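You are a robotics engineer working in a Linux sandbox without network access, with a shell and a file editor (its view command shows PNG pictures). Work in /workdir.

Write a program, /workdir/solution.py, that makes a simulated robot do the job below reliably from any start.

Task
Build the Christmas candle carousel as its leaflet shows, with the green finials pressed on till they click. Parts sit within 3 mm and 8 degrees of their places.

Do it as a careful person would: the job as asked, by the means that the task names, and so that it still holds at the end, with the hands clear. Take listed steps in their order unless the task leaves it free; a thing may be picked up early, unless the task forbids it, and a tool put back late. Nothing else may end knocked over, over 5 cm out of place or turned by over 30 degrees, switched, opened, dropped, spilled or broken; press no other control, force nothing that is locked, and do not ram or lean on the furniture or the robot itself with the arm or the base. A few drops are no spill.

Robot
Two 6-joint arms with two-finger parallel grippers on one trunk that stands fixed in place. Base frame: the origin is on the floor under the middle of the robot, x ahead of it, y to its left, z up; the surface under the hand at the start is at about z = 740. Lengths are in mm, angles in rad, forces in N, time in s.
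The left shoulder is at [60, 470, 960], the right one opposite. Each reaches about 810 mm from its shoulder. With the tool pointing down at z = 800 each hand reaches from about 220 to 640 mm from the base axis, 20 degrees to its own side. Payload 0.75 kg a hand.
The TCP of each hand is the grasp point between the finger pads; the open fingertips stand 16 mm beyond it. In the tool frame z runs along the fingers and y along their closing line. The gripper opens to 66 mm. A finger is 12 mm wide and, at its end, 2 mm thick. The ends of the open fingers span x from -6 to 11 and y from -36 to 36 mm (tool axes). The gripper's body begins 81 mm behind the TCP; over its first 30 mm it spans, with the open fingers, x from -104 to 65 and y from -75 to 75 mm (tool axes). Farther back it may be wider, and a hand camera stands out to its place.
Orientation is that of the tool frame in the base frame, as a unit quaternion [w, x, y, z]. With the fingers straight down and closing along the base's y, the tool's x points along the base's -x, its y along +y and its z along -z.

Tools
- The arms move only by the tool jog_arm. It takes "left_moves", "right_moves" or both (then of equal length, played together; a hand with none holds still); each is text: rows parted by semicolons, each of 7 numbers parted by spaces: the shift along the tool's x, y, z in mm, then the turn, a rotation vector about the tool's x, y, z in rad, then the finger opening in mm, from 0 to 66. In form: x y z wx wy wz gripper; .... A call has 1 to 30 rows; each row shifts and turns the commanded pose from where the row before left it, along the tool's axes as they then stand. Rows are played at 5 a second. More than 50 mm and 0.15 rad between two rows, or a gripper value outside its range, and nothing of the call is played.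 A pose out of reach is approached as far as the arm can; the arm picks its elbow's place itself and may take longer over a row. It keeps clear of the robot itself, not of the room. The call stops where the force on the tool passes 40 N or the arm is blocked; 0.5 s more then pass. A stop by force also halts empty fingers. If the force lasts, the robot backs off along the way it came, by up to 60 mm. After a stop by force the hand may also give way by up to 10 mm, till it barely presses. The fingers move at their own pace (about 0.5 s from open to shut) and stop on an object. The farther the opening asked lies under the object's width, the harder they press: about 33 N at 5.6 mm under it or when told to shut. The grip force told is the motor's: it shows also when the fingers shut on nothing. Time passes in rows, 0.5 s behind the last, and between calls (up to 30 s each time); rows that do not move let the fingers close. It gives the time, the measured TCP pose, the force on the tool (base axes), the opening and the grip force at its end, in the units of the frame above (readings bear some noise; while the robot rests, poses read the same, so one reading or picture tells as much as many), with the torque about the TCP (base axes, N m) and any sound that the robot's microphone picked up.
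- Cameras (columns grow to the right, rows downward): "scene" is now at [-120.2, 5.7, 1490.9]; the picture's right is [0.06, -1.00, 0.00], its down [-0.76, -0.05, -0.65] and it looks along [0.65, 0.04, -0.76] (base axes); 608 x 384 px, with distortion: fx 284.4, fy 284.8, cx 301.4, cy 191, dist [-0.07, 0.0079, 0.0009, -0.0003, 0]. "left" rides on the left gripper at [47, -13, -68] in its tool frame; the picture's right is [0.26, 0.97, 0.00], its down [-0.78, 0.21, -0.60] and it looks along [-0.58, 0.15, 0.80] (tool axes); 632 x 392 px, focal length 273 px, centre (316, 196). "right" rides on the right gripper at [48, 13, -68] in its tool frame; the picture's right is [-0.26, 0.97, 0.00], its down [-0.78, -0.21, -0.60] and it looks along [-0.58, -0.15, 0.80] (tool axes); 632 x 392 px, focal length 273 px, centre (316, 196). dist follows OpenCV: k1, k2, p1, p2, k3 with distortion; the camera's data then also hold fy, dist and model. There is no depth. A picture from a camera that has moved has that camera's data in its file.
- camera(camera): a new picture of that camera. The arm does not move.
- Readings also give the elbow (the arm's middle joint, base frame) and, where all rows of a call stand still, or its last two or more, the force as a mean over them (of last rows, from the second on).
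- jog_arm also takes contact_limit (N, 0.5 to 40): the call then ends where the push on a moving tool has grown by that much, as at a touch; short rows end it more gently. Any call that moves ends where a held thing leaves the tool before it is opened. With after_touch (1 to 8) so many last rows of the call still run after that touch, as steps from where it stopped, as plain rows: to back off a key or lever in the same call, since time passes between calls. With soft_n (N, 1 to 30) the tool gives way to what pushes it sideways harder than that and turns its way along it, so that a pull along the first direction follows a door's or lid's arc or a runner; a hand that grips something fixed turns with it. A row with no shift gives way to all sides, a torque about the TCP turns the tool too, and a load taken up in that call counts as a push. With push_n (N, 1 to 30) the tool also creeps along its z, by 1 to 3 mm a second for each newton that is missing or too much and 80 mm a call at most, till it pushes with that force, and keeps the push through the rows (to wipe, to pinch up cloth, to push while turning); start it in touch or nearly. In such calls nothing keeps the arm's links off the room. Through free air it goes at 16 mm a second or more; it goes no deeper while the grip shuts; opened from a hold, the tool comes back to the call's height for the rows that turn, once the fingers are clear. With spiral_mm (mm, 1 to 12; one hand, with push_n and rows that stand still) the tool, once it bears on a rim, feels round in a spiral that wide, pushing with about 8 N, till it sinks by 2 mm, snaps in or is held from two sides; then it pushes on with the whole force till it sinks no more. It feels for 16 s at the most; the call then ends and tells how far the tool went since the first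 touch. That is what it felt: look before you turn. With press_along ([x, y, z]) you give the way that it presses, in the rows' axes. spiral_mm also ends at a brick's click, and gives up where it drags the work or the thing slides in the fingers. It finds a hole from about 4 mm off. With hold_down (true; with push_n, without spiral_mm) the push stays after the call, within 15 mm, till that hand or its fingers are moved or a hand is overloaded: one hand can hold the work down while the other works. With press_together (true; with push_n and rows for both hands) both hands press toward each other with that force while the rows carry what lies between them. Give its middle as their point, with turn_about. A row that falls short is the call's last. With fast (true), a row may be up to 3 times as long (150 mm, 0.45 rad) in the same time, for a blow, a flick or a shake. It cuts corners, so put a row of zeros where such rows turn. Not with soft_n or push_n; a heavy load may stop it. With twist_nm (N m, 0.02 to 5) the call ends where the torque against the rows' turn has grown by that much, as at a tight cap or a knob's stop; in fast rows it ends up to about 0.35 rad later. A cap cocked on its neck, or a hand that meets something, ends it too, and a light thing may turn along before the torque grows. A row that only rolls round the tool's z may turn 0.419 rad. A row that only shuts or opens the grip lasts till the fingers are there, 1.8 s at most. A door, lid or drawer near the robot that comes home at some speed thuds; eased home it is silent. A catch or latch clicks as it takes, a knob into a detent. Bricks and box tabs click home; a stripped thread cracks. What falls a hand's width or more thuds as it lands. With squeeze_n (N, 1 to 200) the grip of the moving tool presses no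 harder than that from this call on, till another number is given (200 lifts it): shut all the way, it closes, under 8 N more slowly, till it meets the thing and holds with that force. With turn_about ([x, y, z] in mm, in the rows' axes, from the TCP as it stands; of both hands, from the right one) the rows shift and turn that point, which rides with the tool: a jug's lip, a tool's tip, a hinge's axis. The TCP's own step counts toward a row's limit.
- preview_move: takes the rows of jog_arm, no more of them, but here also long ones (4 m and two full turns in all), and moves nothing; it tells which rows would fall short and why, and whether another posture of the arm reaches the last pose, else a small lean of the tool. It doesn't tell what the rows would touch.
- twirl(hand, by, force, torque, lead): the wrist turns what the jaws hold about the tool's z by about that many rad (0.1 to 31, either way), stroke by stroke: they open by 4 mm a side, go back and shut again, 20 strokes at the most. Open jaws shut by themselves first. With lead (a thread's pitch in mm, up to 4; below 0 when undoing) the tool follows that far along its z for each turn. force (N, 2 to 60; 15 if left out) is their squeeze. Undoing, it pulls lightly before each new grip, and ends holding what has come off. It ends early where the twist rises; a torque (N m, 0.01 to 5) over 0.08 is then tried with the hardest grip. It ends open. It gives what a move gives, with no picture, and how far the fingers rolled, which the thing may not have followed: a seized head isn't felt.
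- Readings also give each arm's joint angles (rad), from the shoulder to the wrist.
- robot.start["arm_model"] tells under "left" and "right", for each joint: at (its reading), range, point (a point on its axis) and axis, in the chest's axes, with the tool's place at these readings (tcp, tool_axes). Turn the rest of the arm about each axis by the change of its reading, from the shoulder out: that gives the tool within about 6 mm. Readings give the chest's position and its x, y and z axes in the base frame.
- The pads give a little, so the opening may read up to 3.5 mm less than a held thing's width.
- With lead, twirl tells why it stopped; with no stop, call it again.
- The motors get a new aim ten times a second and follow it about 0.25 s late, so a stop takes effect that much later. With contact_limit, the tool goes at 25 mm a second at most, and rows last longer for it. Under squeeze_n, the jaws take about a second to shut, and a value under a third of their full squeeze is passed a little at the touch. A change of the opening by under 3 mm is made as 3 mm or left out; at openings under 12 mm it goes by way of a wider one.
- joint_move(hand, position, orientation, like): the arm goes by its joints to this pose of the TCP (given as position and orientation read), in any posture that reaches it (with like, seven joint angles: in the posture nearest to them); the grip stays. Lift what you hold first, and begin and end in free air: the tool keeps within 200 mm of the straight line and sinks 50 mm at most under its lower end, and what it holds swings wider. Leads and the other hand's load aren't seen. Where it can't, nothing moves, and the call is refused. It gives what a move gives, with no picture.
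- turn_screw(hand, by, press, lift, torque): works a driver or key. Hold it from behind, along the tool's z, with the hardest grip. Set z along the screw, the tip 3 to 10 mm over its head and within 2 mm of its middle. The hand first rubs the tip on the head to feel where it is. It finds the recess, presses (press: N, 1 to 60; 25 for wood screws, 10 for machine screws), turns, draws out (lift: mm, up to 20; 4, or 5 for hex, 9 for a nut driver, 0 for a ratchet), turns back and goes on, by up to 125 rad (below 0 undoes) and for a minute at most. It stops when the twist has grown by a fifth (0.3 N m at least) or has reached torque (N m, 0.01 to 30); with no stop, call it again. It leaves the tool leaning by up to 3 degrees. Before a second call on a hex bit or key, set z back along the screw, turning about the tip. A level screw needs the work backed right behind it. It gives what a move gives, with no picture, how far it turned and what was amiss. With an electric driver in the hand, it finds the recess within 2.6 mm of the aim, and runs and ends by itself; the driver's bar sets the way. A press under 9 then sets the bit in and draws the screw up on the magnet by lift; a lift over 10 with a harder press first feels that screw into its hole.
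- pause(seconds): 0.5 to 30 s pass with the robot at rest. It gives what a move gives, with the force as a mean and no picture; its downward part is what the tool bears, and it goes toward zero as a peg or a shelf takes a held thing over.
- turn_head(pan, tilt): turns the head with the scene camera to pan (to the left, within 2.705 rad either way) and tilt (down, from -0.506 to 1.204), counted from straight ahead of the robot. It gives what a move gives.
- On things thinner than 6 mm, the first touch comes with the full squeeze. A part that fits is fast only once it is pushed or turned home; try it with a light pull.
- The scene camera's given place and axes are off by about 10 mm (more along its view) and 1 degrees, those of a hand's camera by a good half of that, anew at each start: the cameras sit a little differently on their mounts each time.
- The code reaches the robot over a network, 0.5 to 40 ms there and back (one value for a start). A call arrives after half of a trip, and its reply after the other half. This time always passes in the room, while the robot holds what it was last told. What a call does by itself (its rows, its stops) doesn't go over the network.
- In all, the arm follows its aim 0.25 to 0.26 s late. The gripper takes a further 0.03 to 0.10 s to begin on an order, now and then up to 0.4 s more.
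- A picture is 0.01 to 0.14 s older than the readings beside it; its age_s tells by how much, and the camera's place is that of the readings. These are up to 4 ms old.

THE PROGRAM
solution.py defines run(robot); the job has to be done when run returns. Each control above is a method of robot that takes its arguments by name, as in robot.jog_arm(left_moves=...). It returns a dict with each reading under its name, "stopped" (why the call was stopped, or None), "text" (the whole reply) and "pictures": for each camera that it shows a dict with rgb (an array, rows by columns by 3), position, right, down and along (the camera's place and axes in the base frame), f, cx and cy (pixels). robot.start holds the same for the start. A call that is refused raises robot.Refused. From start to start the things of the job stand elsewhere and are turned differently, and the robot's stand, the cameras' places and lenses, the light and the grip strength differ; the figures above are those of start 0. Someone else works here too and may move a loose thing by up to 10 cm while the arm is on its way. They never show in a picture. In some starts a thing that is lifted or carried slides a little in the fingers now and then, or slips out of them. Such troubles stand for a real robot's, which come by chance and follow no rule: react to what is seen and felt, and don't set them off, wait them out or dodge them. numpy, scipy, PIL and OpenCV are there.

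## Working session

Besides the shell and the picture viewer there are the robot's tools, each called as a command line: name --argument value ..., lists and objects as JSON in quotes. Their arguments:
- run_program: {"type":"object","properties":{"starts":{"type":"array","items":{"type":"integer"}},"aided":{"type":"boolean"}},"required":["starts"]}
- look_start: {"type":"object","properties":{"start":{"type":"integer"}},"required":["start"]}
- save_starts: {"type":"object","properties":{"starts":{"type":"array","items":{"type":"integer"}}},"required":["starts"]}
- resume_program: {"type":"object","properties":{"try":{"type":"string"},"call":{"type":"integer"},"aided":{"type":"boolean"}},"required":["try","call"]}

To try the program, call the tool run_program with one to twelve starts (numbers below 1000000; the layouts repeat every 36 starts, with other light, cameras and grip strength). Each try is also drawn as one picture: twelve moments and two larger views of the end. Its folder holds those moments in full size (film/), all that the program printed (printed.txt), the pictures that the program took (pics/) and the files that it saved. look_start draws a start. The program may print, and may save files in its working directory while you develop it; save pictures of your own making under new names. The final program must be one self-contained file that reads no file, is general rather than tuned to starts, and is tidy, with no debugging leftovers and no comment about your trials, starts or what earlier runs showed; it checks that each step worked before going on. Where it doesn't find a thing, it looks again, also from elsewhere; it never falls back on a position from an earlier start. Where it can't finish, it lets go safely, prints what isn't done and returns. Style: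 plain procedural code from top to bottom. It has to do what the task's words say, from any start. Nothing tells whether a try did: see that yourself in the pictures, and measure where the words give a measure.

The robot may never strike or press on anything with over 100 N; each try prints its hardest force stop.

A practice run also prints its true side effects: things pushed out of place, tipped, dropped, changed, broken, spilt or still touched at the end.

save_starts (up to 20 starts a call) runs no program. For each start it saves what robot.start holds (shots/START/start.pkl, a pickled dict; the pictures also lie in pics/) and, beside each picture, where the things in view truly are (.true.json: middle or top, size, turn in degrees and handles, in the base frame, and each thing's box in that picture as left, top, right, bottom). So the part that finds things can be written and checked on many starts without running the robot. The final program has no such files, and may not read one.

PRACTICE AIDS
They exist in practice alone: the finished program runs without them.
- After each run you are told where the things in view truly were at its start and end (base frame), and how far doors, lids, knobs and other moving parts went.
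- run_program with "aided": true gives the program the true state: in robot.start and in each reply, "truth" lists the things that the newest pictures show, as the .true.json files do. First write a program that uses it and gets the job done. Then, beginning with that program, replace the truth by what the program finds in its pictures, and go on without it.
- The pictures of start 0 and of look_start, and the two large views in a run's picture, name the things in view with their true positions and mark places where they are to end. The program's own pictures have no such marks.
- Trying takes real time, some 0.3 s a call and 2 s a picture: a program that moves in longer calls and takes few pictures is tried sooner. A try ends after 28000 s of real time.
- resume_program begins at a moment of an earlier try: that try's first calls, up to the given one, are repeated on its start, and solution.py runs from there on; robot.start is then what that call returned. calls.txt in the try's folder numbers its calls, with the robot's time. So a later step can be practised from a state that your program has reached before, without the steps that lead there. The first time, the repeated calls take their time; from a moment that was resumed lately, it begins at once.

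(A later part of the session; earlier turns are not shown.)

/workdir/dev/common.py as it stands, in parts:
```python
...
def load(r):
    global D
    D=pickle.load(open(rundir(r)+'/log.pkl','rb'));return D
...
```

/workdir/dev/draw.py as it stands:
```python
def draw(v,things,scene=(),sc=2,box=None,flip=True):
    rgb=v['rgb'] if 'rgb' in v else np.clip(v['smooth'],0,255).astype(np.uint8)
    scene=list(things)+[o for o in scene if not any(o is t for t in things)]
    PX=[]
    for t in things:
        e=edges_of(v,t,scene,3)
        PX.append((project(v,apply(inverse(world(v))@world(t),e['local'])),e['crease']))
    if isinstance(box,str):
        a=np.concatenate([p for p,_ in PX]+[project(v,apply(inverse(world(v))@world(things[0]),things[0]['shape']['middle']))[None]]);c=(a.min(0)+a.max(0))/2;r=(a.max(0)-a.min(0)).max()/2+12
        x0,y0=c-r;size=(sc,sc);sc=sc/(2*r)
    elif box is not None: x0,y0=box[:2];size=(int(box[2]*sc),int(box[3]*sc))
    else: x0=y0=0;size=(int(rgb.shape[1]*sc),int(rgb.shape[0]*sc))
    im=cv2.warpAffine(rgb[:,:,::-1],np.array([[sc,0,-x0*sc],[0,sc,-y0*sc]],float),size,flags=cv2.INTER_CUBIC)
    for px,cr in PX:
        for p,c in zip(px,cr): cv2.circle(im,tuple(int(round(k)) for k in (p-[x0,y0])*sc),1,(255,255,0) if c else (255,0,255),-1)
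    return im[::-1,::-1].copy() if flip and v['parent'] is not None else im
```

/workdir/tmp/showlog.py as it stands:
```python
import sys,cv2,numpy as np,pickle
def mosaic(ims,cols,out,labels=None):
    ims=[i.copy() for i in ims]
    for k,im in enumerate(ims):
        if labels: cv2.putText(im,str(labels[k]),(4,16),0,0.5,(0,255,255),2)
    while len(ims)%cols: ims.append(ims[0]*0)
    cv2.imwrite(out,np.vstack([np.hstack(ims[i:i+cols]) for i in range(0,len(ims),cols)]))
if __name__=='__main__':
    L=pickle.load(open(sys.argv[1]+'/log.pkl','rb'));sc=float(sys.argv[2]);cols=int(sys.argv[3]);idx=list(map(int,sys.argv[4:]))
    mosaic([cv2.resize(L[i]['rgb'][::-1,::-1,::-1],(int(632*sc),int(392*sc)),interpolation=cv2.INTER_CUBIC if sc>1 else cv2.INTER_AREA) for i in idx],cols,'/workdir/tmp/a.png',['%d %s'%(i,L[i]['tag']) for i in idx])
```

```bash
cd /workdir/dev && python3 -c "
from common import *
D=load('28_163')
for i in list(range(210,224))+list(range(270,292)):
    n,k,r=D['moves'][i]
    if r and 'right_gripper_width' in r: print(i+1,n,r['time'],r['right_gripper_width'],r['right_grip_force'],r['right_position'],r['right_contact_force'],r.get('heard'),r['stopped'])
"; cd ..; W=170 X='settle\|track\|spot platform' ./lg 28_163 c309 | cut -c1-170 | head -150
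```

```text
211 jog_arm 274.8 30.0 0.1 [553.9, -235.1, 835.3] [-11.7, -6.9, 2.0] None None
212 jog_arm 275.9 12.7 33.0 [554.0, -235.2, 835.3] [-8.1, -4.2, 2.2] None None
213 jog_arm 277.9 12.7 33.1 [552.9, -236.4, 861.3] [1.7, 0.4, -8.0] None None
214 joint_move 279.2 4.8 32.3 [443.1, -46.7, 947.8] [3.0, 4.4, -6.0] None None
215 joint_move 280.1 5.5 32.1 [454.5, -34.1, 915.3] [-7.4, -8.8, 16.2] None None
216 joint_move 280.9 4.8 32.6 [454.5, -34.7, 913.3] [-2.2, -4.9, 18.1] None None
217 joint_move 283.0 4.8 32.8 [454.2, -34.8, 913.0] [-2.5, -4.6, 18.1] None None
218 jog_arm 284.2 4.8 33.0 [454.2, -34.8, 913.0] [-2.6, -5.5, 17.9] None None
221 jog_arm 291.1 4.8 32.9 [454.9, -34.9, 902.0] [-6.6, -8.5, 17.4] None None
224 jog_arm 297.4 4.8 32.6 [455.2, -34.6, 901.9] [-4.4, -5.8, 18.0] None None
272 jog_arm 401.4 4.8 33.0 [450.2, -36.6, 889.7] [1.5, 0.6, 21.0] None None
273 jog_arm 403.7 4.8 33.4 [449.8, -37.2, 915.7] [0.0, 0.4, -8.0] None None
274 joint_move 405.8 4.8 32.9 [449.8, -37.1, 915.9] [0.5, -0.1, -8.1] None None
275 joint_move 407.1 5.0 32.9 [553.8, -217.9, 870.3] [6.1, 10.4, 16.6] None None
276 joint_move 407.8 5.0 32.7 [553.8, -218.0, 870.3] [5.8, 10.4, 16.1] None None
277 joint_move 410.2 5.0 33.2 [553.9, -218.4, 870.4] [5.0, 10.4, 16.0] None None
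278 jog_arm 411.1 5.0 33.0 [553.9, -218.4, 870.4] [4.5, 10.0, 16.2] None None
281 jog_arm 417.5 4.8 32.7 [557.0, -215.2, 870.4] [6.0, 14.5, 26.8] None None
284 jog_arm 423.9 4.8 33.1 [555.8, -214.9, 870.2] [-11.5, -3.5, 21.4] None None
287 jog_arm 430.6 4.8 33.6 [556.8, -213.3, 869.8] [-3.6, 5.6, 27.4] None None
290 jog_arm 438.4 0.0 25.9 [549.7, -233.6, 823.6] [-7.4, -7.5, 0.6] None stopped in row 18 (right hand): the held thing left the tool; the commanded pose is now the measured one
291 joint_move 440.7 0.0 25.5 [549.7, -233.5, 823.6] [-7.9, -8.4, -0.4] None None
292 joint_move 441.5 0.0 25.9 [549.7, -233.5, 823.6] [3.7, 2.6, -2.5] None None
[c309 v100] examine platform [553.8 -240.09 816.] 0.80 0 moved [0. 0. 0.]
[c316 v102] examine platform [398.44 409.35 808.22] 18.04 0 moved [0. 0. 0.]
[c326 v105] examine platform [563.61 -152.53 810.75] 33.24 0 moved [0. 0. 0.]
[c347 v112] examine platform [569.88 -148.12 796.26] 18.34 0 moved [0. 0. 0.]
[c380 v123] TROUBLE not to be found: platform
[c380 v123] SAVE s3
[c417 v133] examine platform [556.86 347.15 809.98] 17.98 0 moved [0. 0. 0.]
[c459 v146] TROUBLE not to be found: platform
[c459 v146] SAVE s4
[c486 v154] examine platform [228.82 479.15 797.97] 31.04 0 moved [0. 0. 0.]
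[c498 v157] examine platform [453.92 514.89 797.28] 12.81 0 moved [0. 0. 0.]
[c515 v162] examine platform [547.34 302.88 814.26] 21.76 0 moved [0. 0. 0.]
[c516 v162] route room right 0.83 [9.8 8.7]
[c517 v162] REFUSED right it found no way there; nothing moved [-0. -1.36 2.15 0. 1.6 -0.]
[c526 v164] examine platform [584.39 -544.89 797.36] 12.12 0 moved [0. 0. 0.]
[c526 v164] route room right 0.41 [9.8 8.9]
[c526 v164] explored 0.70 3
[c538 v167] route room right 0.66 [6.3 9.8]
[c538 v167] explored 0.70 3
[c554 v171] examine platform [559.66 -129.37 786.52] 1.56 0 moved [0. 0. 0.]
[c564 v173] examine platform [549.02 339.08 796.5] 15.60 0 moved [0. 0. 0.]
[c587 v179] examine platform [571.82 -295.95 795.72] 20.93 0 moved [0. 0. 0.]
[c598 v182] examine platform [562.25 -123.72 792.79] 27.14 0 moved [0. 0. 0.]
[c609 v185] examine platform [559.56 -181.44 818.1] 7.84 0 moved [0. 0. 0.]
[c628 v190] examine platform [563.3 -160.12 808.7] 31.88 0 moved [0. 0. 0.]
[c640 v193] examine platform [536.26 35.85 787.34] 2.86 0 moved [0. 0. 0.]
[c651 v196] examine platform [234.23 493.05 799.56] 15.22 0 moved [0. 0. 0.]
[c662 v199] TROUBLE not to be found: platform
[c662 v199] SAVE s5
[c682 v205] examine platform [526.96 287.78 815.16] 13.39 0 moved [0. 0. 0.]
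[c683 v205] route room right 0.69 [9.8 9.12]
[c683 v205] explored 0.70 3
[c691 v207] examine platform [605.53 -546.69 810.27] 12.62 0 moved [0. 0. 0.]
[c702 v210] examine platform [563.76 -163.45 786.48] 0.98 0 moved [0. 0. 0.]
[c712 v212] examine platform [581.45 273.26 815.54] 12.06 0 moved [0. 0. 0.]
[c719 v214] examine platform [563.73 -165.04 798.26] 38.68 0.40 moved [1.19 14.97 0.68]
[c719 v214] plan platform total [0.63] direct [0.63] pick [0.1] seat [0.1 0.17]
[c719 v214] hold platform right at [565. -190. 767.] lean 39 grasp 1 alpha 38 bent 1 open 29.70 cost 0.10
[c719 v214] hold platform right at [449. -44. 778.] lean 0 grasp 1 alpha 37 bent 1 open 29.70 cost 0.20
[c724 v215] approach platform 0.71 [1.7 -1.31 3.05 0. 0. -0.]
[c728 v216] approach platform 0.65 [0.91 -0.92 4.6 0.02 0.02 0.]
[c729 v216] TROUBLE the platform is not where it was
[c729 v216] SAVE s6
[c742 v220] examine platform [563.62 -161.45 802.92] 39.01 0.75 moved [-0.97 -0.85 2.3]
[c742 v220] plan platform total [0.97] direct [0.97] pick [0.17] seat [0.1 0.17]
[c742 v220] hold platform right at [565. -187. 772.] lean 39 grasp 0 alpha 30 bent 1 open 29.70 cost 0.34
[c742 v220] hold platform right at [449. -44. 778.] lean 0 grasp 0 alpha 30 bent 1 open 29.70 cost 0.30
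[c747 v221] approach platform 0.76 [0.42 -0.2 -0.16 0. 0. 0.]
[c751 v222] approach platform 0.74 [0.59 -0.81 -1.01 0.01 0.01 -0.]
[c753 v222] gripped 12.50 13.70 [33.65 0.03 58.65]
[c761 v224] measure platform 0 0.75 base 0.89 shift [0.14 -0.03 0.92 -0.01 -0. -0.01] off [-1.06 2.07 27.45 -0. -0. -0.01] F [-10.5 -11. 0.9]
[c764 v226] measure platform 0 0.74 base 0.90 shift [0.01 0.01 -0. -0. -0. 0.03] off [-0.13 2.05 13.33 0.01 -0. 0.03] F [-11.1 -9.4 1.1]
[c767 v228] measure platform 0 0.73 base 0.93 shift [0.04 -0.01 -0.04 -0. -0. 0.02] off [0.05 0.31 2.64 -0. 0. 0.01] F [1.3 0.9 4.5]
[c768 v228] down [0.44 0.67 0.11] [4.7 2.4 6.]
[c772 v230] measure platform 0 0.78 base 0.92 shift [-0.06 -0.22 0.01 0. 0. 0.04] off [-0.06 -0.22 0.01 0. 0. 0.04] F [9.8 11. -4.9]
[c772 v230] RESULT platform True 0.75 [-0.06 -0.22 0.01 0. 0. 0.04]
[c773 v230] SAVE s7
[c783 v232] examine singer [592.14 106.18 752.56] 0.73 0.84 moved [-0.28 0.19 0.24]
[c790 v234] examine singer [425.13 176.65 770.92] 0.42 0.78 moved [0.04 -0.05 0.49]
[c798 v236] examine singer [403.58 215.41 770.4] 0.37 0.83 moved [0.2 0.28 0.1]
[c798 v236] plan singer total [inf 3.17 3.35] direct [inf 3.17 3.35] pick [inf 0.19 0.25] seat [1.97 0.97]
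[c798 v236] hold singer left at [425. 177. 757.] lean 0 grasp 41 alpha 45 bent 1 open 33.80 cost 0.73
[c798 v236] hold singer left at [480. -45. 778.] lean 0 grasp 41 alpha 45 bent 1 open 22.80 cost 1.97
[c804 v237] approach singer 0.77 [-0.16 -0.21 -0.13 0.02 -0.01 -0.]
[c809 v238] approach singer 0.76 [-0.13 -0.2 0.1 0.04 -0.01 0.]
[c812 v238] gripped 16.80 17.80 [14.93 0.22 23.81]
[c813 v238] route room left 0.88 [9.8 3.28]
[c815 v238] REFUSED left it found no way there; nothing moved [-0.61 0.79 0.95 -0.78 1.11 1.41]
[c822 v240] in hand 0.72 0.67 [-0. 0. 0. -0. -0. 0.]
[c822 v240] measure singer 0 0.32 base 0.91 shift [0.35 0.04 0. -0.03 0.01 -0.] off [1.37 -1.25 24.28 -0.03 0.01 -0.] F [-19.8 18.5 3.7]
[c825 v242] measure singer 0 0.61 base 0.90 shift [0.01 -0.01 -0.05 -0. -0. -0.] off [-0.91 -2.88 13.42 -0.01 -0. -0.] F [-2.4 0.8 4.2]
[c828 v244] in hand 0.70 0.65 [-0. 0. 0. -0. 0. 0.]
[c828 v244] measure singer 0 0.29 base 0.90 shift [-0.05 0.06 0.04 0. 0. -0.] off [0.6 0.67 12.01 -0. -0. 0.] F [-20.9 18. 4.7]
[c831 v246] in hand 0.64 0.61 [-0. 0. 0. -0. 0. 0.]
[c831 v246] measure singer 0 0.33 base 0.89 shift [-0.18 -0.26 -0.03 -0. 0. -0.] off [-1.27 -1.83 3.47 -0.01 0.01 0.] F [-2.4 1.3 5.1]
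[c832 v246] down [0.2 0.55 -0.54] [-21.1 17.7 5.3]
[c836 v248] measure singer 1 0.82 base 0.90 shift [2.2 3.59 0. 0.01 -0.01 -0.] off [2.19 3.59 0. 0.01 -0.01 0.] F [21.1 -16.9 -6.4]
[c836 v248] RESULT singer False 0.87 [2.19 3.59 0. 0.01 -0.01 0.]
[c837 v248] TROUBLE the singer does not sit right
[c837 v248] SAVE s8
[c845 v250] inspect platform 0.81
[c855 v252] examine singer [479.26 -49.48 792.43] 0.33 0.88 moved [0.02 0.17 0.33]
[c855 v252] plan singer total [inf 4.7 1.84] direct [inf 4.7 1.84] pick [inf 0.25 0.84] seat [2.11 0.95]
[c855 v252] hold singer right at [479. -49. 778.] lean 0 grasp 14 alpha 45 bent 1 open 26.80 cost 0.84
[c855 v252] hold singer right at [480. -46. 778.] lean 0 grasp 14 alpha 45 bent 1 open 26.80 cost 0.97
[c861 v253] approach singer 0.83 [0.05 -0.14 -0.03 -0.02 -0.01 0.]
[c865 v254] approach singer 0.79 [0.17 -0.33 -0.08 -0.02 -0.01 -0.]
[c868 v254] gripped 16.80 17.80 [14.42 0.41 18.22]
[c874 v256] measure singer 0 0.71 base 0.90 shift [-0.21 0.47 -0.03 0. -0. 0.] off [0.84 -0.73 27.6 0.01 -0. 0.] F [-19.8 -12.3 2.8]
[c877 v258] measure singer 0 0.69 base 0.92 shift [-0.03 0.09 -0.05 0.01 0. -0.] off [2.43 0.9 13.03 0.01 -0.01 0.] F [-8.2 -6.2 4.1]
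[c880 v260] measure singer 0 0.72 base 0.92 shift [0.01 -0.11 -0.02 -0. 0. 0.] off [1.23 1.46 13.25 0. -0.01 0.] F [-12.5 -6. 3.2]
[c883 v262] measure singer 0 0.68 base 0.89 shift [-0.11 0.22 0.07 0. 0. 0.] off [-1.84 -5.21 3.28 0. 0.01 0.] F [4.3 1.1 3.7]
[c887 v264] measure singer 0 0.61 base 0.91 shift [0.19 -0.39 -0.12 0. -0. -0.] off [0.56 -2.37 17.55 -0. 0. -0.] F [18.5 13.9 -7.2]
[c890 v266] measure singer 0 0.69 base 0.87 shift [-0.14 0.36 0.18 -0.01 -0. -0.] off [-0.25 0.81 0.98 -0.01 -0. -0.] F [3.6 1.6 2.8]
[c891 v266] down [1.02 -0.35 0.] [-17.4 -13. 5.4]
[c895 v268] measure singer 1 0.85 base 0.90 shift [0.24 1.53 0.19 -0.01 -0. -0.] off [0.23 1.53 0.19 -0.01 -0. -0.] F [1.5 2.3 -6.9]
[c895 v268] RESULT singer True 0.78 [0.23 1.53 0.19 -0.01 -0. -0.]
[c896 v268] SAVE s9
[c896 v268] plan singer total [inf 2.04] direct [inf 2.04] pick [inf 0.25] seat [0.99 0.51]
[c896 v268] hold singer left at [404. 215. 756.] lean 0 grasp 14 alpha 45 bent 1 open 33.80 cost 0.48
[c896 v268] hold singer left at [430. -69. 778.] lean 0 grasp 14 alpha 45 bent 1 open 26.80 cost 0.99
[c902 v269] approach singer 0.81 [0.05 0.18 0.09 0.02 -0. 0.]
[c906 v270] approach singer 0.78 [-0.02 -0.21 0.5 0.03 -0.01 0.]
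[c909 v270] gripped 16.80 17.80 [15.62 0.17 18.01]
[c917 v272] measure singer 0 0.71 base 0.90 shift [0.28 0.2 -0.22 -0.04 0.01 0.] off [-1.55 -1.59 25.64 -0.04 0.02 0.] F [-10.9 20.1 4.4]
[c920 v274] measure singer 0 0.72 base 0.88 shift [-0.05 -0.11 -0.02 -0. 0. 0.] off [0.36 0.65 16.34 -0. -0. 0.] F [2. -3.5 5.1]
[c923 v276] measure singer 0 0.73 base 0.88 shift [0.31 0.22 0.1 0. -0.01 0.] off [-0.39 0.29 0.37 -0. -0. 0.] F [-8. 18.3 6.6]
[c924 v276] down [0.53 0.01 0.16] [-9. 23. 5.9]
[c928 v278] measure singer 0 0.82 base 0.91 shift [-0.11 0.55 0.27 -0. 0. -0.] off [-0.11 0.55 0.27 -0. 0. -0.] F [9. -21.2 -7.2]
[c928 v278] RESULT singer True 0.88 [-0.11 0.55 0.27 -0. 0. -0.]
[c929 v278] SAVE s10
[c929 v278] plan singer total [inf] direct [inf] pick [inf] seat [0.43 0.72]
[c929 v278] rescue singer [592. 106. 753.] [5.69 inf 6.45 5.54 inf inf]
[c929 v278] hold lump left at [588. 106. 782.] lean 0 grasp 115 alpha 45 bent 1 open 53.00 cost 4.34
[c929 v278] hold lump left at [412. 204. 801.] lean 0 grasp 115 alpha 45 bent 1 open 60.00 cost 1.20
[c930 v278] route room left 0.70 [9.8 3.75]
[c935 v279] approach singer 0.81 [-0.18 -0.71 0.49 -0. -0. -0.]
[c938 v280] approach singer 0.79 [-1.03 -1.05 1.1 -0. -0.01 0.]
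[c941 v280] gripped 12.00 53.00 [33.59 -0.98 45.81]
[c942 v280] route room left 0.30 [0.5 9.8]
[c942 v280] route room left 0.30 [0.5 9.8]
[c942 v280] route room left 0.30 [0.5 9.8]
[c942 v280] route room left 0.30 [0.5 9.8]
[c942 v280] TROUBLE there is no free way for the left arm
[c942 v280] SAVE s11
[c943 v280] hold singer left at [412. 204. 758.] lean 0 grasp 0 alpha 46 bent 1 open 69.00 cost 0.27
[c943 v280] route room left 0.30 [0.5 9.8]
[c943 v280] route room left 0.30 [0.5 9.8]
[c943 v280] route room left 0.30 [0.5 9.8]
[c943 v280] route room left 0.30 [0.5 9.8]
[c943 v280] TROUBLE there is no free way for the left arm
[c943 v280] SAVE s12
[c944 v280] hold singer left at [412. 204. 758.] lean 0 grasp 0 alpha 46 bent 1 open 69.00 cost 0.27
[c948 v281] measure singer 1 0.74 base 0.00 shift [1.6 0.85 0.67 0.02 -0.06 0.] off [1.31 -0.66 30.8 0.01 -0.05 0.] F [3.3 -5. 3.6]
[c950 v282] measure singer 0 0.71 base 0.00 shift [-0.32 -0.15 -0.02 -0. 0.01 0.] off [-0.43 0.94 3.48 -0. 0.01 -0.] F [-6.7 8.2 2.8]
[c951 v282] down [-1.08 1.87 -0.16] [-11.3 13.8 4.6]
[c952 v282] TROUBLE 69.0 is not a number from 0 to 66
[c952 v282] SAVE s13
[c952 v282] get clear left [50.64 49. 48.76 21.76]
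[c953 v282] TROUBLE 69.0 is not a number from 0 to 66
[c953 v282] get clear left [50.64 49. 48.76 21.76]
[c954 v282] route room left 0.30 [0.5 9.8]
[c954 v282] explored 0.70 3
[c954 v282] route room left 0.30 [0.5 9.8]
[c954 v282] explored 0.70 3
[c956 v282] END calls 956 robot s 2435.40 real 4194.08 cpu 1420.37
[c956 v282] SAVE end
```

```bash
cd /workdir && cat src/b_shapes.py src/e_clear.py
```

```text
# ---------------------------------------------------------------- shapes of the things

UNKNOWN, WOOD, YELLOW, RED, GREEN, PALE, BLACK, CREAM = range(8)
TABLE_TOP, BOARD = 740.0, 18.0


def make_shape(lathes=(), blocks=(), bulk=()):
    """A shape of upright turned pieces and eight-cornered blocks. A piece is (x, y, profile); its profile runs
    upward on the outside in rows (radius, height), with a colour where a new one begins. The bulk is what the hands
    keep clear of: upright rounded boxes (x, y, half length, half width, radius, bottom, top)."""
    cones, rims, lines, solids = [], [], [], []
    corners = [(x + s * (a + r), y + s * (b + r), z) for x, y, a, b, r, *ends in bulk for s, z in zip((-1, 1), ends)]
    for x, y, profile in lathes:
        paint, last = UNKNOWN, None
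        for low, high in zip(profile, profile[1:]):
            (r0, z0), (r1, z1) = low[:2], high[:2]
            paint = low[2] if len(low) > 2 else paint
            facing = unit([z1 - z0, r0 - r1])
            cones.append((x, y, r0, z0, r1, z1 if abs(z1 - z0) > 0.02 else z0 + 0.02, paint))
            if last is not None:
                rims.append((x, y, r0, z0, *last, *facing, len(low) > 2 or last @ facing < 0.6))
            last = facing
            corners += [(x - r1, y - r1, z1), (x + r1, y + r1, z1)]
    for points, paint in blocks:
        lines += [np.r_[points[i], points[i + step]] for i in range(8) for step in (1, 2, 4) if not i & step]
        corners += list(points)
        solids.append((ConvexHull(points).equations, paint))
    low, high = np.min(corners, 0), np.max(corners, 0)
    return dict(cones=np.reshape(cones, (-1, 7)), rims=np.reshape(rims, (-1, 9)), lines=np.reshape(lines, (-1, 6)),
                blocks=solids, bulk=np.reshape(bulk, (-1, 7)), middle=(low + high) / 2, reach=length(high - low) / 2)


def posts(places, radius, bottom, top):
    return [(x, y, 0, 0, radius, bottom, top) for x, y in places]


def slab(half_x, half_y, bottom, top, colour=None):
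    """A box; one without a colour is only a space to keep out of."""
    blocks = [] if colour is None else [(grid((-half_x, half_x), (-half_y, half_y), (bottom, top)), colour)]
    return make_shape(blocks=blocks, bulk=[(0, 0, half_x, half_y, 0, bottom, top)])


def turned(profile, stages, lathes=(), blocks=(), bulk=()):
    """A shape round one turned piece, whose bulk is given in stages (radius, bottom, top)."""
    return make_shape([(0, 0, profile), *lathes], blocks, [(0, 0, 0, 0, *stage) for stage in stages] + list(bulk))


def collars(places, outer, inner, top, colour):
    return [(x, y, [(0, 18.3, colour), (outer, 18.3), (outer, top), (inner, top), (inner, 18.3)]) for x, y in places]


SOCKETS, CUPS, PEGS = ring(73.5, 4, np.pi / 4), ring(89, 4), ring(31, 3)
BLADE = np.array([(r, s * half, z) for r, half in ((12, 3.2), (74, 15)) for s in (-1, 1) for z in (-0.6, 0.6)])

SHAPES = dict(
    base=turned([(0, 0, GREEN), (103.6, 0), (104.6, 2), (104.6, 9.5), (101.7, 10.5, WOOD), (101.7, 17.3), (100.7, 18.3),
                 (0, 18.3)], [(104.6, 0, 10.5), (101.7, 10.5, 18.3), (13.8, 18, 31)],
                collars([(0, 0)], 13.75, 4.2, 31.1, YELLOW) + collars(SOCKETS, 11.4, 5.25, 31.1, WOOD)
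                + collars(CUPS, 10.2, 8.25, 31.5, YELLOW),
                bulk=posts(SOCKETS, 11.4, 18, 31) + posts(CUPS, 10.2, 18, 31.5)),
    rack=slab(107, 107, 0, BOARD, WOOD),
    board=slab(149.5, 139, 0, BOARD, WOOD),
    leaflet=make_shape(blocks=[(grid((0, 1), (-215, 215), (0, 304)), PALE)], bulk=[(25, 0, 25, 215, 10, 0, 314)]),
    platform=turned([(0, -18, YELLOW), (2, -18), (3.5, -16.5), (3.5, -5.9, PALE), (46, -5.9), (46, 0), (6.85, 0, WOOD),
                     (6.85, 77), (5.85, 78), (2.75, 78, YELLOW), (2.75, 150), (1.75, 151), (0, 151)],
                    [(46, -6, 0), (7, 0, 78), (3, 78, 151)],
                    [(x, y, [(0, 0, WOOD), (2.75, 0), (2.75, 8.4), (1.75, 9.4), (0, 9.4)]) for x, y in PEGS],
                    bulk=posts(PEGS, 3, 0, 9.4)),
    singer=turned([(0, 0, RED), (9.5, 0), (8.6, 26), (6.5, 28.8, PALE), (7.6, 29.2), (7.6, 32), (4.6, 32.6, WOOD),
                   (6.3, 35.2), (6.3, 37.7), (5, 41.3, BLACK), (7.4, 41.3), (7.4, 42.8), (5.3, 42.8), (5.8, 50),
                   (0, 50)], [(9.5, 0, 28), (7.6, 28, 50)]),
    pillar=turned([(0, 0, WOOD), (3, 0), (4.5, 1.5), (4.5, 11), (9.1, 11), (9.1, 18.3), (6.3, 23.5), (7.95, 32),
                   (7.7, 39), (6, 56), (5.9, 67.4), (8.3, 73.8), (8.5, 99.3), (7, 103.5), (9, 108), (9, 111.5),
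                   (3.9, 111.5), (3.9, 127.5), (2.4, 129), (0, 129)], [(4.5, 0, 11), (9, 11, 111.5), (4, 111.5, 129)]),
    cross=turned([(0, 0, RED), (12.5, 0), (12.5, 21.7), (4, 21.7), (4, 0)], [(12.5, 0, 22)],
                 [(x, y, [(0, 0, RED), (11, 0), (11, 7.5), (4.5, 7.5), (4.5, 0)]) for x, y in ring(73.5, 4)],
                 [(apply(rz(a), grid((8, 66), (-7, 7), (0, 7))), RED) for a in around(4)],
                 posts(ring(73.5, 4), 11, 0, 7.5) + [(0, 0, 70, 7, 0, 0, 7), (0, 0, 7, 70, 0, 0, 7)]),
    finial=turned([(0, 9, BLACK), (4.8, 9), (4.8, 0, GREEN), (8.5, 0), (8.1, 11), (5.6, 14), (7, 17.5), (4.9, 22),
                   (0, 24)], [(8.5, 0, 12), (7, 12, 24)]),
    candle=turned([(0, 0, CREAM), (5.5, 0), (7, 1.6), (7, 65.3), (3.1, 72.8), (0, 73)], [(7, 0, 68), (4, 68, 75)]),
    rotor=turned([(0, 0, RED), (12.9, 0), (12.9, 14.9), (9, 17.2), (8.8, 31), (5.4, 34.7), (0, 37)],
                 [(75, 0, 14.5), (9, 14.5, 37)],
                 blocks=[(apply(rise(7.2) @ rz(a) @ rx(0.455), BLADE), WOOD) for a in around(8)]))

PAD_X, FINGERTIP = 2.5, 16.0


def finger_shape(width, longer=0.0):
    """The two wedges at the ends of the fingers at this opening, in the tool's axes, or these drawn out longer."""
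    sections = (((4.8, 0, FINGERTIP), (20, 5.1, -30)), ((4.8, 1.65, FINGERTIP), (15.3, 24, -30)))
    wedge = np.array([((PAD_X if z > 0 else 0.5) + s * half, width / 2 + y, z)
                      for s in (-1, 1) for face in sections for half, y, z in face])
    wedge[1::2] += longer * (wedge[1::2] - wedge[::2])
    return make_shape(blocks=[(wedge * [1, side, 1], BLACK) for side in (-1, 1)])
# ---------------------------------------------------------------- keeping clear of things

def hand_balls():
    """Balls (x, y, z, radius) that fill the shut hand, and for each the side of the finger that it is on."""
    balls = []
    for z, count in ((15.1, 4), (13, 4), (10, 3), (6, 3), (1, 3), (-5, 3), (-13, 3), (-23, 3), (-35, 3), (-52, 3)):
        radius = min(0.8 + 0.24 * (FINGERTIP - z), 13)
        half = min(4.8 + 0.33 * (FINGERTIP - z), 26) - 0.8 * radius
        balls += [(PAD_X + x, side * radius, z, radius, side)
                  for x in np.linspace(-half, half, count) for side in (-1, 1)]
    balls += [(x, y, -85, 16, 0) for x, y in grid((-16, 14), np.linspace(-62, 62, 7))]
    balls += [(-6, 0, -120, 33, 0), (-6, 0, -145, 33, 0), (-55, 0, -116, 27, 0), (-82, 0, -116, 29, 0),
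              (57, 0, -82, 27, 0), (0, 0, -170, 42, 0), (0, 0, -200, 45, 0)]
    return np.array(balls)[:, :4], np.array(balls)[:, 4]


HAND_BALLS, FINGER_SIDES = hand_balls()


def balls_of(shape):
    """Balls that roughly fill a part."""
    balls = []
    for x, y, half_x, half_y, radius, bottom, top in shape['bulk']:
        if radius > 20:
            balls += [(*place, (bottom + top) / 2, 9) for place in ring(radius - 8, 20)]
        elif radius > 0:
            inset = min(radius, (top - bottom) / 2)
            balls += [(x, y, z, radius) for z in np.linspace(bottom + inset, top - inset, int((top - bottom) / 11) + 1)]
    return np.array(balls)


def arm_balls(arm, q, width, load=None):
    """Middles and radii of balls that fill hand, forearm and load, and how unsure the place of each is."""
    local, sides = HAND_BALLS, FINGER_SIDES
    doubt = np.clip(1 + (FINGERTIP - local[:, 2]) / 100, 1, 3)
    if load is not None:
        balls = balls_of(load['shape'])
        local = np.r_[local, np.c_[apply(load['T'], balls[:, :3]), balls[:, 3]]]
        doubt, sides = np.r_[doubt, np.ones(len(balls))], np.r_[sides, np.zeros(len(balls))]
    tool = tool_at(arm, q)
    hand = apply(tool, local[:, :3]) + np.multiply.outer(width, sides / 2)[..., None] * tool[..., None, :3, 1]
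    forearm = apply(links(arm, q + arm['offsets'])[1], grid([0], [0], [0, 70, 130, 190, 245]))
    return np.concatenate([hand, forearm], -2), np.r_[local[:, 3], [42] * 5], np.r_[doubt, [3] * 5]


def distances(points, things, beyond=np.inf):
    """Distances from points to the bulk of the things; those past beyond are not worked out."""
    flat = points.reshape(-1, 3).astype(np.float32)
    nearest = np.broadcast_to(beyond, points.shape[:-1]).astype(np.float32).ravel()
    squares = (flat ** 2).sum(1)
    for thing in things:
        T, shape = world(thing).astype(np.float32), thing['shape']
        middle = apply(T, shape['middle']).astype(np.float32)
        near = np.nonzero(squares - flat @ (2 * middle) + middle @ middle < (nearest + float(shape['reach'])) ** 2)[0]
        if len(near):
            px, py, pz = T[:3, :3].T @ (flat[near] - T[:3, 3]).T
            least = nearest[near]
            for x, y, half_x, half_y, radius, bottom, top in shape['bulk'].tolist():
                dx, dy = np.maximum(np.abs(px - x) - half_x, 0), np.maximum(np.abs(py - y) - half_y, 0)
                out, up = np.sqrt(dx * dx + dy * dy) - radius, np.maximum(bottom - pz, pz - top)
                least = np.minimum(least, np.sqrt(np.maximum(out, 0) ** 2 + np.maximum(up, 0) ** 2))
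            nearest[near] = least
    return nearest.reshape(points.shape[:-1])


def room(arm, q, width, things, load=None, enough=8.0, sway=0.0):
    """The least gap between the arm at q and the things, in mm at the fingertips; other parts need more, and so does
    an arm that sways."""
    middles, radii, doubt = arm_balls(arm, q, width, load)
    doubt = doubt + sway
    return ((distances(middles, things, radii + enough * doubt) - radii) / doubt).min(-1)


HAND_BULK = make_shape(bulk=[(PAD_X, 0, 8, 40, 4, -10, 16), (0, 0, 20, 55, 6, -70, -10), (0, 0, 25, 70, 6, -100, -70),
                             (-17, 0, 82, 22, 6, -138, -62), (0, 0, 0, 0, 45, -245, -100)])
FOREARM_BULK = make_shape(bulk=[(0, 0, 0, 0, 48, -45, 345)])


def arm_bulk(arm, q=None):
    q = arm['q'] if q is None else q
    return [node(tool_at(arm, q), HAND_BULK), node(links(arm, q)[1], FOREARM_BULK)]


def resting(*but):
    """The things that are in no hand, but for those given."""
    left_out = [arm['held'] for arm in ARMS] + list(but)
    return [thing for thing in THINGS if not among(thing, left_out)]


def obstacles(*but):
    return resting(*but) + SURROUNDINGS
```

```bash
cd /workdir && W=170 X='settle\|track\|measure\|stock' ./lg 28_166 'SAVE found' | head -90; cat dev/t_far2.py dev/ed.py
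```

```text
[c152 v39] SAVE found
[c152 v39] SAVE s0
[c152 v39] base off [34.23 -11.14 -0. -0. 0. -0.46]
[c152 v39] hold cup left at [433. 149. 758.] lean 0 grasp 4 alpha 0 bent 1 open 36.40 cost 0.40
[c152 v39] hold cup left at [433. 149. 758.] lean 0 grasp 4 alpha 0 bent 1 open 36.40 cost 0.40
[c157 v40] approach cup 0.79 [-0.21 -0.06 0.1 0. -0. 0.]
[c162 v41] approach cup 0.77 [-0.26 0.05 0.01 0. -0. 0.]
[c166 v41] drag miss [1.02 -1.13 0.25 0. 0. -0.01] 20.50
[c167 v41] drag miss [0.79 -0.96 0.24 0. 0. -0.] 20.50
[c168 v41] drag miss [0.82 -0.92 0.28 -0. 0. -0.] 20.50
[c176 v43] base off [-0.13 0.1 0.38 0. -0. -0.01]
[c186 v45] examine platform [502.99 -133.06 803.6] 0.08 0.89 moved [0.32 0.28 -0.65]
[c186 v45] plan platform total [0.69] direct [0.69] pick [0.15] seat [0.15 0.1]
[c186 v45] hold platform right at [503. -133. 764.] lean 0 grasp 0 alpha 30 bent 1 open 29.70 cost 0.15
[c186 v45] hold platform right at [397. 55. 779.] lean 0 grasp 0 alpha 30 bent 1 open 29.70 cost 0.11
[c192 v46] approach platform 0.87 [-0.16 -0.28 -0.05 0. 0. 0.]
[c196 v47] approach platform 0.84 [-0.16 -0.16 0.05 0. 0. -0.]
[c199 v47] gripped 12.90 13.70 [34.4 -0.85 58.99]
[c213 v53] down [-0.45 -0.09 0.23] [-7.1 -11. 4.7]
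[c217 v55] RESULT platform True 0.86 [0.44 0.18 0.14 -0. -0. 0.]
[c218 v55] REFUSED left it found no way there; nothing moved [0. -0.77 1.99 -0. 1.6 0.]
[c220 v55] SAVE s1
[c231 v57] examine singer [460.74 430.95 748.08] 91.13 0.85 moved [0.16 0.24 0.07]
[c240 v59] examine singer [399.94 202.17 770.62] 0.72 0.85 moved [0.68 -0.54 0.19]
[c249 v61] examine singer [397.25 376.66 771.19] 0.75 0.85 moved [-0.04 0.17 0.59]
[c249 v61] plan singer total [inf 1.51 1.9] direct [inf 1.51 1.9] pick [inf 0.21 0.25] seat [0.71 1.09]
[c249 v61] hold singer left at [400. 202. 757.] lean 1 grasp 13 alpha 38 bent 1 open 33.80 cost 0.41
[c249 v61] hold singer left at [428. 52. 779.] lean 0 grasp 13 alpha 38 bent 1 open 33.80 cost 0.80
[c255 v62] approach singer 0.81 [-0.28 -0.13 0.27 0.01 -0. 0.]
[c260 v63] approach singer 0.81 [-0.28 -0.2 0.39 0.02 -0.01 -0.]
[c262 v63] gripped 17.20 17.80 [13.52 0.76 20.14]
[c277 v69] down [0.52 -0.01 0.22] [3.5 -3.1 4.6]
[c281 v71] RESULT singer True 0.79 [0.07 0.14 0.23 0. -0. 0.]
[c282 v71] SAVE s2
[c282 v71] plan singer total [inf 1.82] direct [inf 1.82] pick [inf 0.25] seat [0.46 0.48]
[c282 v71] hold singer left at [397. 377. 757.] lean 1 grasp 13 alpha 38 bent 1 open 33.80 cost 0.45
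[c282 v71] hold singer left at [380. 29. 778.] lean 0 grasp 13 alpha 38 bent 1 open 33.80 cost 0.67
[c288 v72] approach singer 0.77 [-0.02 -0.87 0.01 0.01 -0. 0.]
[c293 v73] approach singer 0.79 [0.27 -0.46 -0.31 0.02 -0. 0.]
[c295 v73] gripped 17.70 17.80 [13.26 -0.61 19.79]
[c311 v79] down [1.03 0.09 0.63] [-1.8 7.3 3.]
[c315 v81] RESULT singer True 0.84 [0.54 0.26 0.17 0.01 0. 0.]
[c317 v81] SAVE s3
[c317 v81] plan singer total [inf] direct [inf] pick [inf] seat [0.5 1.35]
[c317 v81] clearing [('candle', array([444., 383., 781.]))]
[c317 v81] hold candle left at [444. 383. 744.] lean 0 grasp 10 alpha 15 bent 1 open 30.00 cost 0.14
[c317 v81] hold candle left at [280. -36. 740.] lean 0 grasp 10 alpha 15 bent 1 open 30.00 cost 0.10
[c323 v82] approach candle 0.86 [0.07 -0.14 0.04 0.01 0. 0.]
[c327 v83] approach candle 0.90 [-0.2 0.37 -0.14 0.01 0.01 -0.]
[c331 v83] gripped 12.70 14 [16.78 0.63 62.9]
[c345 v87] down [-0.59 2.04 -1.95] [-5.6 14.7 4.]
[c349 v89] RESULT candle False 0.78 [-1.32 3.05 -1.24 0.01 0.01 0.]
[c352 v89] SAVE s4
[c352 v89] plan singer total [inf] direct [inf] pick [3.44] seat [0.51 1.32]
[c352 v89] rescue singer [461. 431. 748.] [inf inf 1.5 inf inf inf]
[c352 v89] hold lump left at [462. 446. 749.] lean 0 grasp 22 alpha 8 bent 1 open 34.00 cost 0.88
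[c352 v89] hold lump left at [520. 144. 750.] lean 0 grasp 22 alpha 8 bent 1 open 34.00 cost 0.62
[c358 v90] approach singer 0.80 [0.26 -0.06 0.27 0. -0. -0.]
[c361 v91] approach singer 0.77 [0.83 -0.25 0.39 0. -0.01 -0.]
[c363 v91] gripped 16.80 34.00 [30.8 -1.21 8.43]
[c364 v91] route room left 0.92 [3.3 4.49]
[c370 v91] SAVE s5
[c380 v93] examine singer [507.58 153.32 748.07] 89.83 0.86 moved [-0.52 1.17 -0.53]
[c380 v93] plan singer total [inf] direct [inf] pick [1.24] seat [0.5 1.32]
[c380 v93] clearing []
[c380 v93] TROUBLE there is no way to set a singer
[c380 v93] SAVE s6
[c390 v95] inspect platform 0.80
[c390 v95] inspect singer 0.84
[c390 v95] inspect singer 0.82
[c399 v97] examine singer [507.44 153.26 748.58] 90.85 0.85 moved [-0.13 -0.05 0.51]
[c399 v97] plan singer total [inf] direct [inf] pick [1.25] seat [0.51 1.32]
[c399 v97] clearing []
[c399 v97] TROUBLE there is no way to set a singer
[c399 v97] SAVE s7
[c408 v99] inspect platform 0.76
[c408 v99] inspect singer 0.84
[c408 v99] inspect singer 0.81
[c417 v101] examine singer [507.56 153.31 748.1] 90.89 0.87 moved [0.12 0.05 -0.49]
[c417 v101] plan singer total [inf] direct [inf] pick [1.24] seat [0.51 1.32]
[c417 v101] clearing []
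[c417 v101] TROUBLE there is no way to set a singer
[c417 v101] SAVE s8
[c426 v103] inspect platform 0.80
[c426 v103] inspect singer 0.84
[c426 v103] inspect singer 0.81
[c435 v105] examine singer [507.54 153.82 748.06] 90.53 0.87 moved [-0.03 0.51 -0.04]
[c435 v105] plan singer total [inf] direct [inf] pick [1.28] seat [0.5 1.31]
[c435 v105] clearing []
[c435 v105] TROUBLE there is no way to set a singer
from common import *
import common
def why(a,q,w,things,load=None):
    m,r,d=arm_balls(a,q,w,load);out=[]
    for t in things:
        g=(distances(m,[t])-r)/d;i=g.argmin()
        if g[i]<4: out.append('%s@%s ball%d(%s) %.1f'%(t.get('kind'),world(t)[:2,3].round(),i,HAND_BALLS[i,:3].round() if i<len(HAND_BALLS) else 'arm/load',g[i]))
    return out
if __name__=='__main__':
  for r in sys.argv[1:]:
    D=load(r);c=int([l for l in D['log'] if 'plan candle' in l][1 if r=='26_121' else 0].split()[0][2:]);k=[i for i,s in enumerate(D['states']) if s[1]<=c][-1];restore(k)
    seat=max(seats('candle'),key=lambda s:world(s)[0,3]);part=[p for p in every('candle') if not p['seated']][0]
    print(r,'base',the('base')['T'][:2,3],np.degrees(heading(the('base')['T'][:3,0])),'leaflet',the('leaflet')['T'][:3,3]-the('base')['T'][:3,3],len(SURROUNDINGS))
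    tb=holds(part,seat);print(tb['least'][0,0].round(1))
    g=tb['least'][0,0].argmin();h=best_hold(tb,0,0,g);a=ARMS[0];print(h['tool'][:3].round(2),h['opening'])
    for nm,T in (('at',h['tool']),('back',h['tool']@rise(-45)),('up',rise(28)@h['tool'])):
        q=joints_for(a,T,h['bent']);print(nm,q,strain(a,q),why(a,q,h['opening'],obstacles(part)))
import re,glob
def path(f): return glob.glob('/workdir/src/%s_*.py'%f)[0] if len(f)==1 else f
def sub(f,a,b,n=1):
    f=path(f);s=open(f).read();assert a in s,(f,a);open(f,'w').write(s.replace(a,b,n))
def redef(f,name,new=''):
    f=path(f);s=open(f).read();i=re.search(r'^def %s\('%name,s,re.M).start();j=re.search(r'\n\n\n(?=\S)|\Z',s[i:]).end()+i
    open(f,'w').write((s[:i]+(new.strip('\n')+'\n\n\n' if new else '')+s[j:]).rstrip('\n')+'\n')
def add(f,new):
    f=path(f);s=open(f).read();open(f,'w').write(s.rstrip('\n')+'\n\n\n'+new.strip('\n')+'\n')
```

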